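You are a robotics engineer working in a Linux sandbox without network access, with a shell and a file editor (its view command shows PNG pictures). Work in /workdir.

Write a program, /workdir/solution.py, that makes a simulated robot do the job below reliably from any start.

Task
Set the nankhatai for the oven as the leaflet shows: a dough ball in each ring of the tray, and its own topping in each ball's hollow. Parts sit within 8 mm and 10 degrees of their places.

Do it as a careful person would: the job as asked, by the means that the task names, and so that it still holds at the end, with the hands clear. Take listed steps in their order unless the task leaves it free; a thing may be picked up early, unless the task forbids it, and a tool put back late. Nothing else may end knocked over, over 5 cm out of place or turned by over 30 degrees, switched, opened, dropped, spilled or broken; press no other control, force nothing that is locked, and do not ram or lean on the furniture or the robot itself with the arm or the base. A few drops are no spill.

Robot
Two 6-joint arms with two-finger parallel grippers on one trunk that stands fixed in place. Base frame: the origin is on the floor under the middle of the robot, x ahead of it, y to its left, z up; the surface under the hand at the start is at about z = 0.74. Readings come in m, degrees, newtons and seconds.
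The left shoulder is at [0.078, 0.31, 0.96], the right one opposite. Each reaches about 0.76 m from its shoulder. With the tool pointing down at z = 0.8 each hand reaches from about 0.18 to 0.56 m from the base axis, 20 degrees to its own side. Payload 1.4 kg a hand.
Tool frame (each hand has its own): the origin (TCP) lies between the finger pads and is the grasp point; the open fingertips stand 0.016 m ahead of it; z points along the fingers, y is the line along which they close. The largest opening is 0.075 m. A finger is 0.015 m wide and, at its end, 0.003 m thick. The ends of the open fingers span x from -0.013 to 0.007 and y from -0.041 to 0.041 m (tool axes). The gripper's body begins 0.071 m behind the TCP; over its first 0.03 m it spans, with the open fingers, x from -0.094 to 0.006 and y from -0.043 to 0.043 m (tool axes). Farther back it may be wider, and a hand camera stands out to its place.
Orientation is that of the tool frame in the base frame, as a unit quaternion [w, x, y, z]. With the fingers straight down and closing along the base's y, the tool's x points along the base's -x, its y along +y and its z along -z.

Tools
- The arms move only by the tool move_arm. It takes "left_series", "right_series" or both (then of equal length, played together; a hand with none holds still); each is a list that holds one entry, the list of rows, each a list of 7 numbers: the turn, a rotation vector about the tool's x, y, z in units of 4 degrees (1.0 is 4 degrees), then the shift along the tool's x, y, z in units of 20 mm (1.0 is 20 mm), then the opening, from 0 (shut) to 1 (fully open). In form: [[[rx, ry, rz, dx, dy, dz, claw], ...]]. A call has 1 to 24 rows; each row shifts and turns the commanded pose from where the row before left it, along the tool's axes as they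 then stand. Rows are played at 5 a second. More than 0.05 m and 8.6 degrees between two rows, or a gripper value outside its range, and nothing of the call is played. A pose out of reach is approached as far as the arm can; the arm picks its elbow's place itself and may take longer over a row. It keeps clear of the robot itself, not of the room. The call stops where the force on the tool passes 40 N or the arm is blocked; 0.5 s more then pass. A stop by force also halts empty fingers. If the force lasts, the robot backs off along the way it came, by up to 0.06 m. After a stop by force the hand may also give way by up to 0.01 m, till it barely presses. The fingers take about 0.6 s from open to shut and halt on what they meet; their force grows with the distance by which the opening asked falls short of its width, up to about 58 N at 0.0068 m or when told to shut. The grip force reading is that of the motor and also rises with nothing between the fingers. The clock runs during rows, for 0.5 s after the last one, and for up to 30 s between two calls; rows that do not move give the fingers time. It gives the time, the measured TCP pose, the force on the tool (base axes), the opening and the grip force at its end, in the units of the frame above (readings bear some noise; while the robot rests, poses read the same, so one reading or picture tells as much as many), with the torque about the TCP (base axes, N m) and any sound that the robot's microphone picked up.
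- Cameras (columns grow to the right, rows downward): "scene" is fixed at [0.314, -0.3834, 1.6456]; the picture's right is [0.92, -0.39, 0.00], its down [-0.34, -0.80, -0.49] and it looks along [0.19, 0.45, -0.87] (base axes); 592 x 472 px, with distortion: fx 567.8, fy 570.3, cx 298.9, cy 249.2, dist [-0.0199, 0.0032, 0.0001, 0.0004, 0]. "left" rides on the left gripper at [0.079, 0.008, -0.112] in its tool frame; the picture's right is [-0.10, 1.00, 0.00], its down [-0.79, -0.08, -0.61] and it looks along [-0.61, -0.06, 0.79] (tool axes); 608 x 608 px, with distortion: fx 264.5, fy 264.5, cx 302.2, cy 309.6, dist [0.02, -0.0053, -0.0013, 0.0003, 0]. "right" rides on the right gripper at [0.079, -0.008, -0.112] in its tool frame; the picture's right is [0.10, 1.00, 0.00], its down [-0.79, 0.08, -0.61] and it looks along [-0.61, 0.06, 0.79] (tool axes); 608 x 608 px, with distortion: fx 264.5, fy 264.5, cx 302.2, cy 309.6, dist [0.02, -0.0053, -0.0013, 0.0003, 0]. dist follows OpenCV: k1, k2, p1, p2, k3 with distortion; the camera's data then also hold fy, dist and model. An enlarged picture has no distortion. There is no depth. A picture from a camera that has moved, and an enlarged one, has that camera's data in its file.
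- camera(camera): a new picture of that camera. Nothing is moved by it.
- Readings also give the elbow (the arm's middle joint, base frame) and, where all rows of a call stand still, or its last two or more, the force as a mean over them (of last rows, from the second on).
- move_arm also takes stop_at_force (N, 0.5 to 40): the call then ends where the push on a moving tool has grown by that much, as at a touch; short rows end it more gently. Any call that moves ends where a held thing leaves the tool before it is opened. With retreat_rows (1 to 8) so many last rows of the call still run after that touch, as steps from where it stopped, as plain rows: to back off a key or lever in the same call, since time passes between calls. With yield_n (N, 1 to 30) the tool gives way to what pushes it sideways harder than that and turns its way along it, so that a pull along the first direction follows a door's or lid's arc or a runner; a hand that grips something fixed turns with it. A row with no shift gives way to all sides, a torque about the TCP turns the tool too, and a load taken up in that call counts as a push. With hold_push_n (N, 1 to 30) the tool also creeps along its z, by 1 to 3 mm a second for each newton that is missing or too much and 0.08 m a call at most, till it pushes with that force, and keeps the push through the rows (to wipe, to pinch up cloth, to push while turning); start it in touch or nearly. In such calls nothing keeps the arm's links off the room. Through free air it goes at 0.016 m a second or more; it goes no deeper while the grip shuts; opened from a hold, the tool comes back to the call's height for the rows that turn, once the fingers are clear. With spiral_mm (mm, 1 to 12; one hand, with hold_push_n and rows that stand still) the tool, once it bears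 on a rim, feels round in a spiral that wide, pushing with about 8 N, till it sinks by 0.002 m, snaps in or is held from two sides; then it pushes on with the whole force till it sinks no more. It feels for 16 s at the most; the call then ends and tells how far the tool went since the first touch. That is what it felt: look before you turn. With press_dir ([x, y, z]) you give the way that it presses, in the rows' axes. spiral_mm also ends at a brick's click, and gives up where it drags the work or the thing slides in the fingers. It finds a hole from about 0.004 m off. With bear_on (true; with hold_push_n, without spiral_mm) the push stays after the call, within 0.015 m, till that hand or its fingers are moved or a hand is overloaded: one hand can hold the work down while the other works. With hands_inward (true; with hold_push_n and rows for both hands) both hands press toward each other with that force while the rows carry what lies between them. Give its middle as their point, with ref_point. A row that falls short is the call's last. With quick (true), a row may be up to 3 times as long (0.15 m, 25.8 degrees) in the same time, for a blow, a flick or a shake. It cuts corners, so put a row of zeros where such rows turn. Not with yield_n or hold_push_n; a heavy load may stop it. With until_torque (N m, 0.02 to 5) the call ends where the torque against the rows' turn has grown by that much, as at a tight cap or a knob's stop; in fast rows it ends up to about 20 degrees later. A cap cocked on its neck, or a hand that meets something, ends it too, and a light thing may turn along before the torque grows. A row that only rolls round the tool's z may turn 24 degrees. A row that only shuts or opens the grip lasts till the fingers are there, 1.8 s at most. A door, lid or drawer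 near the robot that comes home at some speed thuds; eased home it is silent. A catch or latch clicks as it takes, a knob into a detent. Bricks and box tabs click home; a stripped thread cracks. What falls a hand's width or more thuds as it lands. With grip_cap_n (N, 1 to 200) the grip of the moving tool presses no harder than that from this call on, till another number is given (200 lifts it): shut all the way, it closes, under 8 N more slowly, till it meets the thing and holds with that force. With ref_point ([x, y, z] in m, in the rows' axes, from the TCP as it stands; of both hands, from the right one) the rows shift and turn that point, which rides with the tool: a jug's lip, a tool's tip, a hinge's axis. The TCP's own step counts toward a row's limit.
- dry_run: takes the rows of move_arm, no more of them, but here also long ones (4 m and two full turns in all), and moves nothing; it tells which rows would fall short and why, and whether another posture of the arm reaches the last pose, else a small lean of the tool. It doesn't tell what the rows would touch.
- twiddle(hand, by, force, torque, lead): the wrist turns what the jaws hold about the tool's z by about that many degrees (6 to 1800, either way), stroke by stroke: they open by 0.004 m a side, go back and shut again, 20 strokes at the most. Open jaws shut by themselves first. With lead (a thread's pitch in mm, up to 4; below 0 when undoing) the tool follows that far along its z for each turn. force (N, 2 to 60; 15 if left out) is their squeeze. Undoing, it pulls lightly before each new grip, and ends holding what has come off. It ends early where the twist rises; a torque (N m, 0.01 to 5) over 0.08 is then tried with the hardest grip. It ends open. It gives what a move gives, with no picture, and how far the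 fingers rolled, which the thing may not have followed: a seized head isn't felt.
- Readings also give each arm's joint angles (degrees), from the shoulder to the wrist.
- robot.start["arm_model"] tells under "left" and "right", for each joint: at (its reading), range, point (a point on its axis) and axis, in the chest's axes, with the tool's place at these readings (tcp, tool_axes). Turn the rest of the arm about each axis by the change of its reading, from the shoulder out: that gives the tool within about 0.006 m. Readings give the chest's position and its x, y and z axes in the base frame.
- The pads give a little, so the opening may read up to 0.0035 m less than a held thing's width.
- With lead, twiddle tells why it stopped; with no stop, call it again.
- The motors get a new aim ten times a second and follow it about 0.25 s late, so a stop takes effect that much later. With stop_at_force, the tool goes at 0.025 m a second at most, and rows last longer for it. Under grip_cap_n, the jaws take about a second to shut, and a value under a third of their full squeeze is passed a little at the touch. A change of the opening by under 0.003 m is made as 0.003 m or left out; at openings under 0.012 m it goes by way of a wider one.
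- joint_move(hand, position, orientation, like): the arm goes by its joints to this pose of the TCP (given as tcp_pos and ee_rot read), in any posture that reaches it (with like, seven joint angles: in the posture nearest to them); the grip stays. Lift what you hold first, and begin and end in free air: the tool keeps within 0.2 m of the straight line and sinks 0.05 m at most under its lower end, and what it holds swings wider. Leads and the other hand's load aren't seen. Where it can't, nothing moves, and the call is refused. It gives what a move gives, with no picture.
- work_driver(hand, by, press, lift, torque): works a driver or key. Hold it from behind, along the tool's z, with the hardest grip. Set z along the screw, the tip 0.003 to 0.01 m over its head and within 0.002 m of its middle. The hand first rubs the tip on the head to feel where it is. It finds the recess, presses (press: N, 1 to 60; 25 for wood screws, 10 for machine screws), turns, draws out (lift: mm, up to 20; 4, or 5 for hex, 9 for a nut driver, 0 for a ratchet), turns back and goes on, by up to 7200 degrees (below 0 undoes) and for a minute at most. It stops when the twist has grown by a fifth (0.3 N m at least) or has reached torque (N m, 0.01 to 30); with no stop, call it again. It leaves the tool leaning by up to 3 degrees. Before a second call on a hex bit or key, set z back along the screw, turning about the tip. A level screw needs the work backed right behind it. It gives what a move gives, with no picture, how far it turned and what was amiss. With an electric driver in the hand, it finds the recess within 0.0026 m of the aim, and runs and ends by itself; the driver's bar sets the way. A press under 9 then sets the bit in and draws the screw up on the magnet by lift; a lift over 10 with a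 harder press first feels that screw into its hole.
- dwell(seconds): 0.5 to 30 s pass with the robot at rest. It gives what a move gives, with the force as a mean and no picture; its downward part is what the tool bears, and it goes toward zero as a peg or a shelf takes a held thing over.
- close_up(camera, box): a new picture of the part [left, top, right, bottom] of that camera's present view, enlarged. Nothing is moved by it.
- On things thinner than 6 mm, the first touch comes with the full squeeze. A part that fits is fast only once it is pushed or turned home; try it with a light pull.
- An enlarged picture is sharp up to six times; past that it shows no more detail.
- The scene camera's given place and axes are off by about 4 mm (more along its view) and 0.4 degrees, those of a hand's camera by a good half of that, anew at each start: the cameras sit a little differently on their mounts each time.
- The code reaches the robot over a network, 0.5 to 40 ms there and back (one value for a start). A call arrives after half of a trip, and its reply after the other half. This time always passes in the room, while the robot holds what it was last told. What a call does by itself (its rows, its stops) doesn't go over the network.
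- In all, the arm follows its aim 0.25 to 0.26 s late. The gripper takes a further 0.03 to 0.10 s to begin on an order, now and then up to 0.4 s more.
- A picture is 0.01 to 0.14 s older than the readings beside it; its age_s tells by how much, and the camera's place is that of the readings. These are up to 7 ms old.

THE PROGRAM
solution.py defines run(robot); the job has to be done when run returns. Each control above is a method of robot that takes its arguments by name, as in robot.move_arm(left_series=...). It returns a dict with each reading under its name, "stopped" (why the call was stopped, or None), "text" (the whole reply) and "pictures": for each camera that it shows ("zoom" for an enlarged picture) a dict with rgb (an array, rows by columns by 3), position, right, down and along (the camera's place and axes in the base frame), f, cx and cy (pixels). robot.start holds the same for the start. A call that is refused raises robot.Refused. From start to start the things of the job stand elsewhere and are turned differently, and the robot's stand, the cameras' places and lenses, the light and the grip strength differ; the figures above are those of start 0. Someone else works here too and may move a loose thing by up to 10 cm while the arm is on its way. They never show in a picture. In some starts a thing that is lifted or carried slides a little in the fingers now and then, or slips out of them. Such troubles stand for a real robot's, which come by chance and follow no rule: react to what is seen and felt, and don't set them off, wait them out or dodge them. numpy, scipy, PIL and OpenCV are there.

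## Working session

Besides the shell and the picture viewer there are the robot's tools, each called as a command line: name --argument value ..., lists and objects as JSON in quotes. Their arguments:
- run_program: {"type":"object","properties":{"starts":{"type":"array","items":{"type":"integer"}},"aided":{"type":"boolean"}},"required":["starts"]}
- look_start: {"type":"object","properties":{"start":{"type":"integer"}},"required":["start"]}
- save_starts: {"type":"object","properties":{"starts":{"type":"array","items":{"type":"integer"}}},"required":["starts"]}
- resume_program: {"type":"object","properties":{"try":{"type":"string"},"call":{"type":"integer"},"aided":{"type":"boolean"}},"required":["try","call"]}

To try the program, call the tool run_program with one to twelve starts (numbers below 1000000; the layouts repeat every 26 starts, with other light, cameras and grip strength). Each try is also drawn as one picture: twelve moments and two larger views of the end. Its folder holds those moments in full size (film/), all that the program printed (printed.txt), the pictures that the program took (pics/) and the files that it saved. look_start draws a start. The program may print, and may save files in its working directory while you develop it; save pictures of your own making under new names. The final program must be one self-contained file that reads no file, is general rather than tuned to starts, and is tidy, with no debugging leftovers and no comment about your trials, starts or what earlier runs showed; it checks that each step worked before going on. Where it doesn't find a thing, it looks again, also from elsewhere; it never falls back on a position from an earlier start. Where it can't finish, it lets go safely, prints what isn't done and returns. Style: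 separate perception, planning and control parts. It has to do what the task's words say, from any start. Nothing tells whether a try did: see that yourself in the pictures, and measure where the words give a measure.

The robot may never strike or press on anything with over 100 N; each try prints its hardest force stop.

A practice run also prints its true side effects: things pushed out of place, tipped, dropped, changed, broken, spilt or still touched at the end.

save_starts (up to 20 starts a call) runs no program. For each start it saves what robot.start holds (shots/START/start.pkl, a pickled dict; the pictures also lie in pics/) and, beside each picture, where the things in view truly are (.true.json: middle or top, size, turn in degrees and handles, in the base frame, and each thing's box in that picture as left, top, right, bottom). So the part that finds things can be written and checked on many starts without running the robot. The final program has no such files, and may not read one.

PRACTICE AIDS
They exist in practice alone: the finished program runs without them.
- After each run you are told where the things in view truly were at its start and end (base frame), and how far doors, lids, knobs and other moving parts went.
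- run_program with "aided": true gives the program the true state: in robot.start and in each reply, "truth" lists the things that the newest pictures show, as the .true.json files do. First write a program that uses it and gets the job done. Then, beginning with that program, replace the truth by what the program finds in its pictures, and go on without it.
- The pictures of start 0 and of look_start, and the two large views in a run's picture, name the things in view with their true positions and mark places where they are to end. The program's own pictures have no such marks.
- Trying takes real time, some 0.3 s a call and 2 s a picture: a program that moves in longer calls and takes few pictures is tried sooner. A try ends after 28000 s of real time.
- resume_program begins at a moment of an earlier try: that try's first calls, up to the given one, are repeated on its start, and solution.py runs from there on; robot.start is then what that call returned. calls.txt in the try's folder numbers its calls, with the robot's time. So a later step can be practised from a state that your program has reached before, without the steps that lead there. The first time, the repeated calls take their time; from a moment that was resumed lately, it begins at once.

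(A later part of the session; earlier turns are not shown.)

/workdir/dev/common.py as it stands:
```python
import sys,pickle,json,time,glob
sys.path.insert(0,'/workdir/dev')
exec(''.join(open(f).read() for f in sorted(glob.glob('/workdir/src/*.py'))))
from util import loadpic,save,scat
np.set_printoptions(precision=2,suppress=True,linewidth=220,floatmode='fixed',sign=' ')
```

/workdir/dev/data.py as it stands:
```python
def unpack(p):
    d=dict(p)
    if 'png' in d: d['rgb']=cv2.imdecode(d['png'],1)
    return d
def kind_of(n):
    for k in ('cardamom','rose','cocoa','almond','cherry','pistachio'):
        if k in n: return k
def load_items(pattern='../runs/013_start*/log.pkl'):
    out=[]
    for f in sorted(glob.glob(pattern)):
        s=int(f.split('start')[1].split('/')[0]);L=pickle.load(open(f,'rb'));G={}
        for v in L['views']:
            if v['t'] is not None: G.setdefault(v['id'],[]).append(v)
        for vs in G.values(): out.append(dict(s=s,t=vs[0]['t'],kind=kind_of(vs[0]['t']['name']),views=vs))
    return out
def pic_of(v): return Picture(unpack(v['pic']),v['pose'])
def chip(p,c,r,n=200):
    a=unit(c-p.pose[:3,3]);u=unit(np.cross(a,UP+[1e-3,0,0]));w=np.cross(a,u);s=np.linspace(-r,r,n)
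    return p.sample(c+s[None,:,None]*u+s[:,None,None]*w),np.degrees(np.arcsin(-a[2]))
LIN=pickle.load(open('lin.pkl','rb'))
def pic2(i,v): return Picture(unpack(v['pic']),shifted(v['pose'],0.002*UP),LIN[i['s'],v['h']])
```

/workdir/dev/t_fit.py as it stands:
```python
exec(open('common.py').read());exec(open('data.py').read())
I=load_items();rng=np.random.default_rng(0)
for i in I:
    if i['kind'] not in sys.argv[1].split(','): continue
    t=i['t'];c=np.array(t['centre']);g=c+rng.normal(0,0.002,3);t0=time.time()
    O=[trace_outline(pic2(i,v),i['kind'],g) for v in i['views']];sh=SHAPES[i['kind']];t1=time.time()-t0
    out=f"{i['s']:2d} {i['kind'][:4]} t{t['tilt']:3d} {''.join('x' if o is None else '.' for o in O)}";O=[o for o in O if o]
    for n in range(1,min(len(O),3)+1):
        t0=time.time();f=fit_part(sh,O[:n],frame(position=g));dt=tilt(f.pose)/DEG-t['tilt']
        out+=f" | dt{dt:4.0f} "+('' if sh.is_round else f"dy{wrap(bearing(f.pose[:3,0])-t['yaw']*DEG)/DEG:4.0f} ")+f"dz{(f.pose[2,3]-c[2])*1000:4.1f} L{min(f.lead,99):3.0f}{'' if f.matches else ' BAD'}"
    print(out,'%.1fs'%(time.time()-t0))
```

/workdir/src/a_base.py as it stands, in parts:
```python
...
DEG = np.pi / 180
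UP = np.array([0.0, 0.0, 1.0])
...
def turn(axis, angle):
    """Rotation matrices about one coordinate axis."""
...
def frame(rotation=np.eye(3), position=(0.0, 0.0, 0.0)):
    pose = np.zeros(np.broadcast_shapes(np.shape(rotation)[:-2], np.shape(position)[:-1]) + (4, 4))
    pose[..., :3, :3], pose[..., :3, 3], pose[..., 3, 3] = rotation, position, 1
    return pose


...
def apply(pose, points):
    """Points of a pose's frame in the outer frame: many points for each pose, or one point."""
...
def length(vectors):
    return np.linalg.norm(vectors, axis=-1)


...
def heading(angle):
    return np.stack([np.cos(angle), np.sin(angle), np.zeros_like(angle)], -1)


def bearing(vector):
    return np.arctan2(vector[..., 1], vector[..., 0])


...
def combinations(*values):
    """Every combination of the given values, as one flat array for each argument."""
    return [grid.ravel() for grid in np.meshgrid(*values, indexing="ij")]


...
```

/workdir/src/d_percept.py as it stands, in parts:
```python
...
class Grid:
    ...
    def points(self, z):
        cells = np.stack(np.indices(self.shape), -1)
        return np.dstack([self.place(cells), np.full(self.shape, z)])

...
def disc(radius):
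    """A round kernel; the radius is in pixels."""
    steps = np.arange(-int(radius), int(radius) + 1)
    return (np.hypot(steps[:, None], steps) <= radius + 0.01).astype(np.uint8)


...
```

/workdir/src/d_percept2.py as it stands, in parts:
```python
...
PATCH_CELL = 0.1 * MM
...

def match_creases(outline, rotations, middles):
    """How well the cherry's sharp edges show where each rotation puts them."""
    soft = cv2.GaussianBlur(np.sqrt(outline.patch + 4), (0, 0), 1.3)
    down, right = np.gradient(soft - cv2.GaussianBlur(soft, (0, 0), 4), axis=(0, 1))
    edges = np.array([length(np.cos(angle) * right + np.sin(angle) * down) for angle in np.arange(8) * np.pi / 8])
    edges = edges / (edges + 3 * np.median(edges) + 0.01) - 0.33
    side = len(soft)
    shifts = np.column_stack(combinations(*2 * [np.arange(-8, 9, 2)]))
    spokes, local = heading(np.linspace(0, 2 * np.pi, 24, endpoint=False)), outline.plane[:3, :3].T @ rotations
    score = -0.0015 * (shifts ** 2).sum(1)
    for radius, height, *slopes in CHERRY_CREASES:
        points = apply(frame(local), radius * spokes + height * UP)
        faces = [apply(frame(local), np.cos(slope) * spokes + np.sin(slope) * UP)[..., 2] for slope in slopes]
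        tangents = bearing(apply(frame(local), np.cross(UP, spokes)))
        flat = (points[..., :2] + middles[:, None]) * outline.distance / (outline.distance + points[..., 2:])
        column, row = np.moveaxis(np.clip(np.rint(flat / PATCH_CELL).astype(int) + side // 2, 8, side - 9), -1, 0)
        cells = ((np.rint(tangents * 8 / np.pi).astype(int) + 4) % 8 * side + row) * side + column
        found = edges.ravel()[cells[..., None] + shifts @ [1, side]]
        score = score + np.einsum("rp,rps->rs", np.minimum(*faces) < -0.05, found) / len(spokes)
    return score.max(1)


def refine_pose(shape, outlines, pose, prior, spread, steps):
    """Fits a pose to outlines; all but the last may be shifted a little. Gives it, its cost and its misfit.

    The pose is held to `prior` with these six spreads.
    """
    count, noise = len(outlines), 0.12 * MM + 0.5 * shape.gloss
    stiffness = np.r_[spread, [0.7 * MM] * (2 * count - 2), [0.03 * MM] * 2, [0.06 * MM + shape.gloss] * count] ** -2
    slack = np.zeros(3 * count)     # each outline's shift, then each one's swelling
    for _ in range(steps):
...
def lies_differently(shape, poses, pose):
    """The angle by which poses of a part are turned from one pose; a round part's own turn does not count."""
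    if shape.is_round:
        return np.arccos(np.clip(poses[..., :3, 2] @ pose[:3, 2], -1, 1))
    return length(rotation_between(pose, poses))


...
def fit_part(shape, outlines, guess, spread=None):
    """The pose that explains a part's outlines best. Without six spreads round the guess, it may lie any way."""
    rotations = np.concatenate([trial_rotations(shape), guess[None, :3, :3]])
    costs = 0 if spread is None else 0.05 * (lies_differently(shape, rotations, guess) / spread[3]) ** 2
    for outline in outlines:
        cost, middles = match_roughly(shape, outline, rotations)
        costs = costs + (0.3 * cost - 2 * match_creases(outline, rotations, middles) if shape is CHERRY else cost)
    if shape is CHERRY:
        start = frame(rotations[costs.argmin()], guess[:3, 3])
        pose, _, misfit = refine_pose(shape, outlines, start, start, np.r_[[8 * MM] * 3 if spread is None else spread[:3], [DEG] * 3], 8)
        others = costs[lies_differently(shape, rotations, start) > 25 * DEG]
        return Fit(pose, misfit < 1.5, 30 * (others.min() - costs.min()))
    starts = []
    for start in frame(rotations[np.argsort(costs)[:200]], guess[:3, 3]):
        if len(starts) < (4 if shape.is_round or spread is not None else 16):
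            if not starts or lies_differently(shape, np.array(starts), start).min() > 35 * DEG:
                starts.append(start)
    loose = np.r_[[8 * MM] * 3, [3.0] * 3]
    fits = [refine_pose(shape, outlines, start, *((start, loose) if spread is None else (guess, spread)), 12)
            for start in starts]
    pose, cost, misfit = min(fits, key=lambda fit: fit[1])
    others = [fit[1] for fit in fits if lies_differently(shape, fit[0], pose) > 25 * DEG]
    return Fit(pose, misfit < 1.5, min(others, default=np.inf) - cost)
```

View /workdir/viz/a.png

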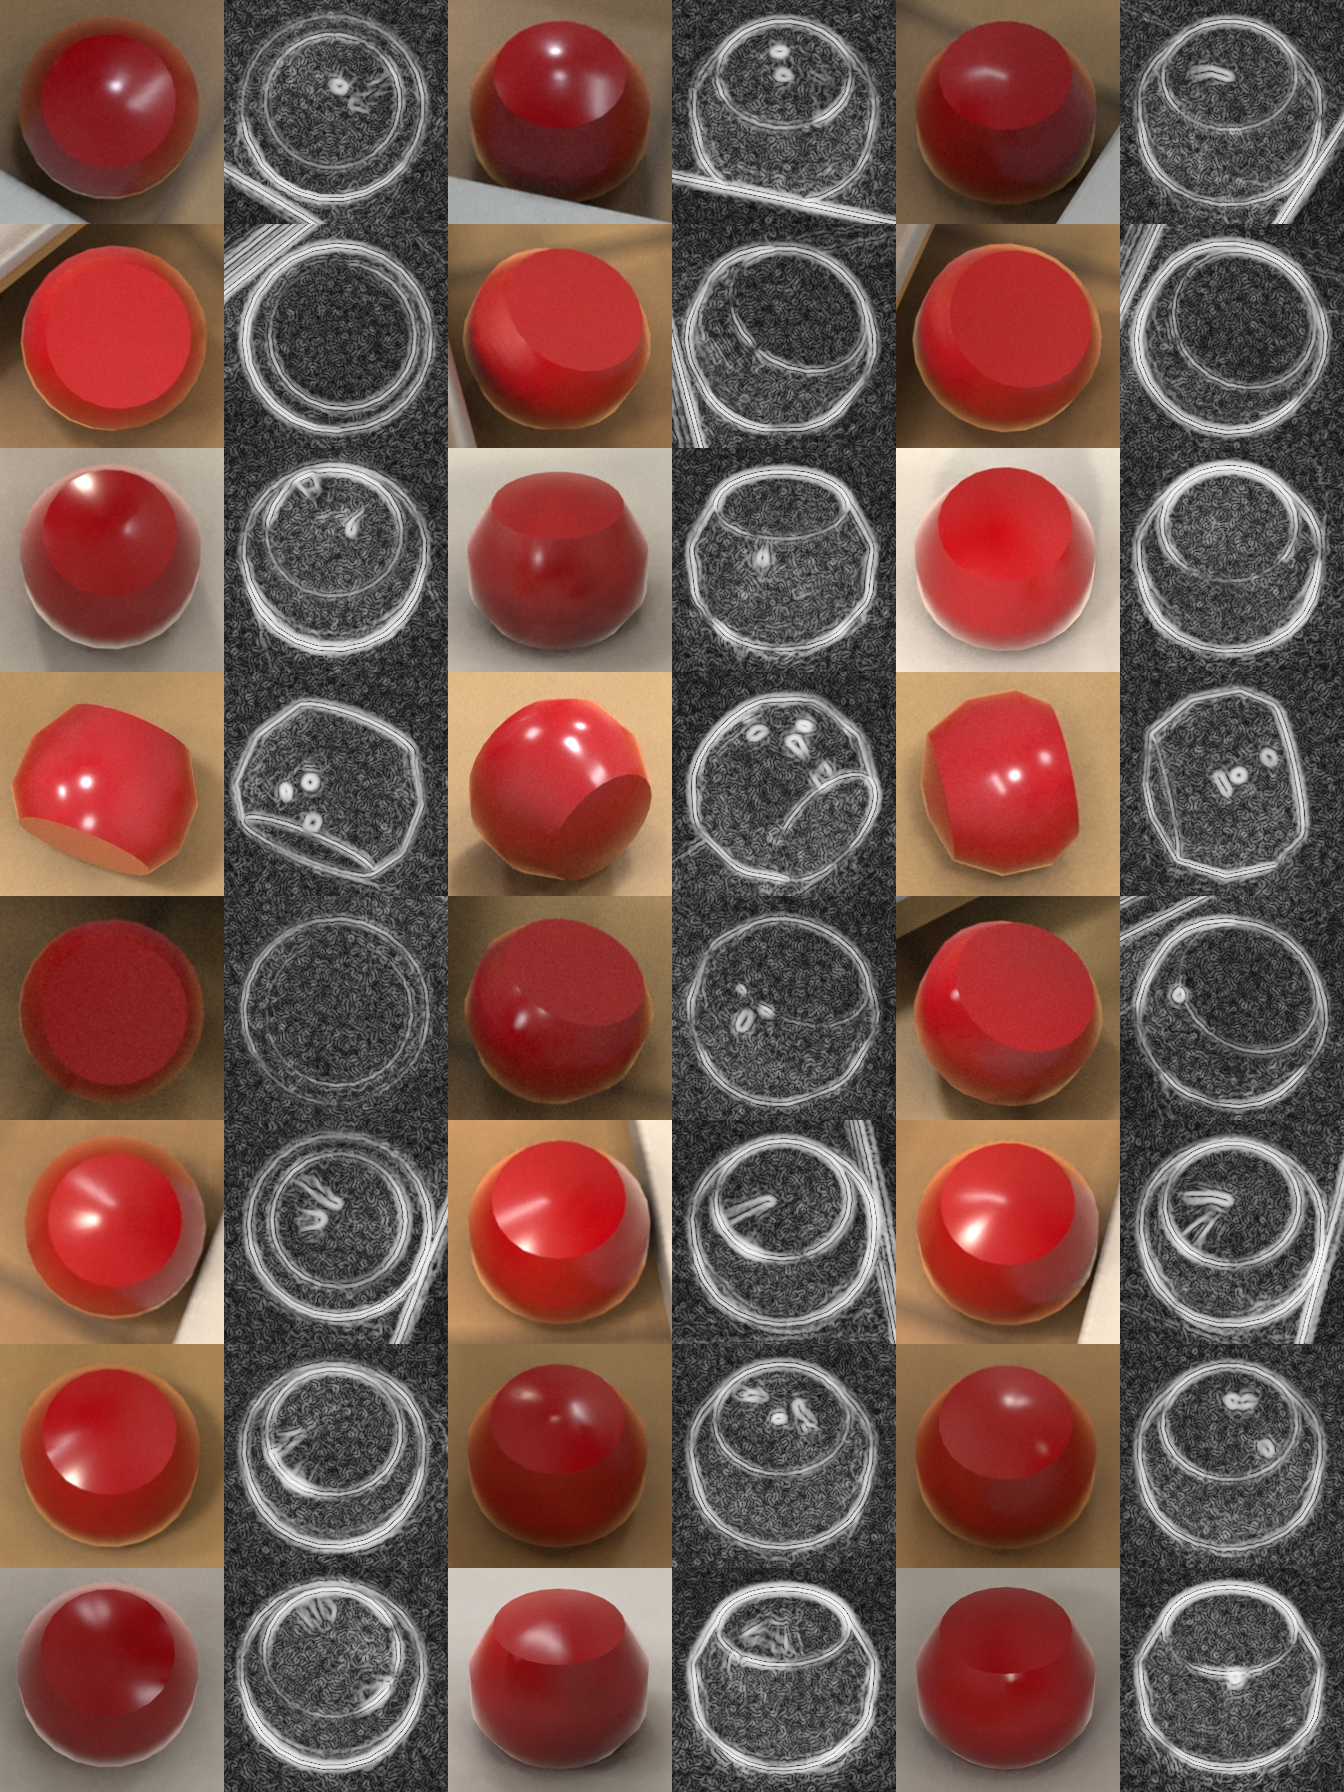

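```bash
cd /workdir && python - <<'E'
s=open('src/d_percept2.py').read()
a=s.index("def match_creases");b=s.index("def refine_pose")
s=s[:a]+'''def match_cherry(outline, rotations, middles):
    """How well the cherry's outline and its sharp edges show where each rotation puts them."""
    down, right = np.gradient(cv2.GaussianBlur(np.sqrt(outline.patch + 4), (0, 0), 1.3), axis=(0, 1))
    edges = np.array([length(np.cos(angle) * right + np.sin(angle) * down) for angle in np.arange(8) * np.pi / 8])
    grain, side = np.median(edges), len(down)
    edges = np.array([cv2.dilate(np.maximum(edge - cv2.GaussianBlur(edge, (0, 0), 3), 0), disc(1)) for edge in edges])
    edges = (edges / (edges + 1.5 * grain + 0.005)).ravel()
    shifts = np.column_stack(combinations(*2 * [np.arange(-8, 9, 2)]))

    def strength(points, normals, weights):
        flat = (points[..., :2] + middles[:, None]) * outline.distance / (outline.distance + points[..., 2:])
        column, row = np.moveaxis(np.clip(np.rint(flat / PATCH_CELL).astype(int) + side // 2, 8, side - 9), -1, 0)
        cells = (np.rint(bearing(normals) * 8 / np.pi).astype(int) % 8 * side + row) * side + column
        return np.einsum("rp,rps->rs", weights, edges[cells[..., None] + shifts @ [1, side]] - 0.27) / len(spokes)

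    spokes = heading(np.linspace(0, 2 * np.pi, 24, endpoint=False))
    local = frame(outline.plane[:3, :3].T @ rotations)
    corners = apply(local, CHERRY.corners)
    rim = np.take_along_axis(corners, (corners @ spokes.T).argmax(1)[..., None], 1)
    score = strength(rim, spokes, np.ones(rim.shape[:2])) - 0.001 * (shifts ** 2).sum(1)
    for radius, height, *slopes in CHERRY_CREASES:
        away = np.max([apply(local, np.cos(slope) * spokes + np.sin(slope) * UP)[..., 2] for slope in slopes], 0)
        normals = np.cross(apply(local, np.cross(UP, spokes)), UP)
        score += 1.5 * strength(apply(local, radius * spokes + height * UP), normals, np.clip(-4 * away - 0.3, 0, 1))
    return score.max(1)


'''+s[b:]
s=s.replace("(0.3 * cost - 2 * match_creases(outline, rotations, middles) if shape is CHERRY else cost)","(-2 * match_cherry(outline, rotations, middles) if shape is CHERRY else cost)")
a=s.index("    starts = []");b=s.index("    loose = ")
s=s[:a]+'''    starts = []
    for start in frame(rotations[np.argsort(costs)[:200]], guess[:3, 3]):
        if len(starts) < 4 and (not starts or lies_differently(shape, np.array(starts), start).min() > 35 * DEG):
            starts.append(start)
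    if spread is None and not shape.is_round:
        starts += list(starts[0] @ frame(turn(0, DEG * np.arange(0, 360, 30)) @ turn(2, [[0], [np.pi]])).reshape(-1, 4, 4))
'''+s[b:]
open('src/d_percept2.py','w').write(s)
E
cd dev; export OMP_NUM_THREADS=1 OPENBLAS_NUM_THREADS=1; python t_fit.py pistachio > /tmp/a.txt 2>&1 & python t_fit.py cherry > /tmp/p.txt 2>&1; wait; cat /tmp/a.txt /tmp/p.txt
```

```text
11 pist t  0 .... | dt  13 dy   1 dz-0.2 L  0 | dt   1 dy   0 dz 0.2 L 12 | dt   1 dy   0 dz 0.3 L 40 0.3s
17 pist t  0 .... | dt   1 dy   0 dz-0.3 L  7 | dt   1 dy   0 dz-0.3 L 24 | dt   1 dy   0 dz 0.7 L 34 0.4s
19 pist t 98 .... | dt  -3 dy   0 dz 1.5 L  1 | dt  -1 dy  -0 dz 0.7 L 15 | dt  -1 dy   0 dz 1.8 L 23 0.4s
 2 pist t  0 .... | dt  26 dy   0 dz-0.4 L  2 | dt   1 dy  -1 dz-0.2 L 17 | dt   2 dy  -1 dz-0.2 L 24 0.4s
21 pist t  0 .... | dt   3 dy  -0 dz-1.0 L  2 | dt   2 dy  -1 dz-0.9 L  8 | dt   1 dy  -1 dz-0.4 L 26 0.4s
23 pist t 52 .... | dt -10 dy -20 dz-0.2 L  1 | dt   1 dy   1 dz 0.9 L 31 | dt   0 dy   0 dz 0.9 L 43 0.4s
24 pist t  0 .... | dt 147 dy   5 dz-1.1 L  1 | dt   1 dy   1 dz-1.0 L  9 | dt   1 dy   1 dz-0.2 L 22 0.4s
 7 pist t 76 .... | dt   1 dy   0 dz 0.9 L  3 | dt   1 dy   0 dz 0.8 L 14 | dt   1 dy   0 dz 0.3 L 21 0.4s
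11 cher t  0 .... | dt   0 dz-1.2 L 37 | dt   0 dz 1.7 L 66 | dt   0 dz 0.7 L 94 0.6s
11 cher t180 .... | dt  -0 dz 0.6 L 13 | dt  -1 dz-0.1 L 41 | dt  -1 dz-0.1 L 85 0.7s
11 cher t180 .... | dt  -0 dz 0.5 L 36 | dt  -0 dz 0.8 L 42 | dt  -0 dz 1.6 L 55 0.6s
17 cher t161 .... | dt  -2 dz 3.6 L 28 | dt  -2 dz 1.5 L 53 | dt  -2 dz 1.1 L 87 0.6s
17 cher t  0 .... | dt   0 dz-5.6 L 23 | dt   0 dz 0.6 L 50 | dt   0 dz 0.4 L 68 0.7s
17 cher t  0 .... | dt   0 dz-2.5 L 24 | dt   0 dz-0.9 L 46 | dt   0 dz-0.1 L 62 0.7s
19 cher t  0 .... | dt   0 dz-2.4 L 34 | dt   0 dz 0.6 L 56 | dt   0 dz 0.8 L 81 0.6s
19 cher t  0 .... | dt   0 dz-1.7 L 41 | dt   0 dz-0.1 L 61 | dt   0 dz-0.3 L 87 0.7s
19 cher t  0 .... | dt   4 dz-2.2 L  5 | dt   0 dz 0.3 L 23 | dt   0 dz 0.7 L 42 0.6s
 2 cher t161 .... | dt   3 dz-0.1 L 29 | dt   3 dz 1.3 L 57 | dt   3 dz 0.7 L 84 0.6s
 2 cher t  0 .... | dt   0 dz-2.3 L 28 | dt   0 dz 0.4 L 47 | dt   0 dz 0.2 L 73 0.6s
 2 cher t 90 .... | dt -14 dz 9.4 L  3 | dt  -0 dz 1.5 L 12 | dt  -0 dz 1.6 L 18 0.5s
21 cher t  0 .... | dt   0 dz 0.6 L 23 | dt   0 dz 0.4 L 51 | dt   0 dz 0.3 L 78 0.5s
21 cher t161 .... | dt   3 dz 4.1 L 11 | dt  -3 dz 1.5 L 20 | dt   3 dz 2.0 L 26 0.5s
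21 cher t  0 .... | dt   0 dz-1.7 L 38 | dt   0 dz-0.4 L 46 | dt   0 dz-0.5 L 58 0.6s
23 cher t  0 .... | dt   0 dz 1.2 L 25 | dt   0 dz 1.5 L 47 | dt   0 dz 1.2 L 74 0.6s
23 cher t  0 .... | dt   0 dz-2.6 L 20 | dt   0 dz 1.2 L 33 | dt   1 dz 1.2 L 42 0.7s
23 cher t  0 .... | dt   3 dz-1.6 L 29 | dt   4 dz 3.1 L 40 | dt   0 dz 2.8 L 68 0.7s
24 cher t  0 .... | dt   0 dz 0.6 L 33 | dt   0 dz-0.4 L 59 | dt   1 dz 0.7 L 75 0.6s
24 cher t  0 .... | dt   4 dz-1.3 L 22 | dt   0 dz 0.0 L 42 | dt   0 dz-0.1 L 46 0.5s
24 cher t180 .... | dt  -0 dz 1.3 L 23 | dt  -0 dz 0.7 L 58 | dt  -1 dz-0.1 L 79 0.6s
 7 cher t  0 .... | dt   0 dz-2.4 L 14 | dt   0 dz 0.9 L 34 | dt   0 dz-0.1 L 63 0.5s
 7 cher t  0 .... | dt   0 dz 1.3 L 30 | dt   0 dz-0.2 L 47 | dt   0 dz 0.3 L 83 0.6s
 7 cher t161 .... | dt   1 dz 3.7 L 16 | dt   1 dz 1.3 L 30 | dt   1 dz-0.5 L 46 0.6s
```

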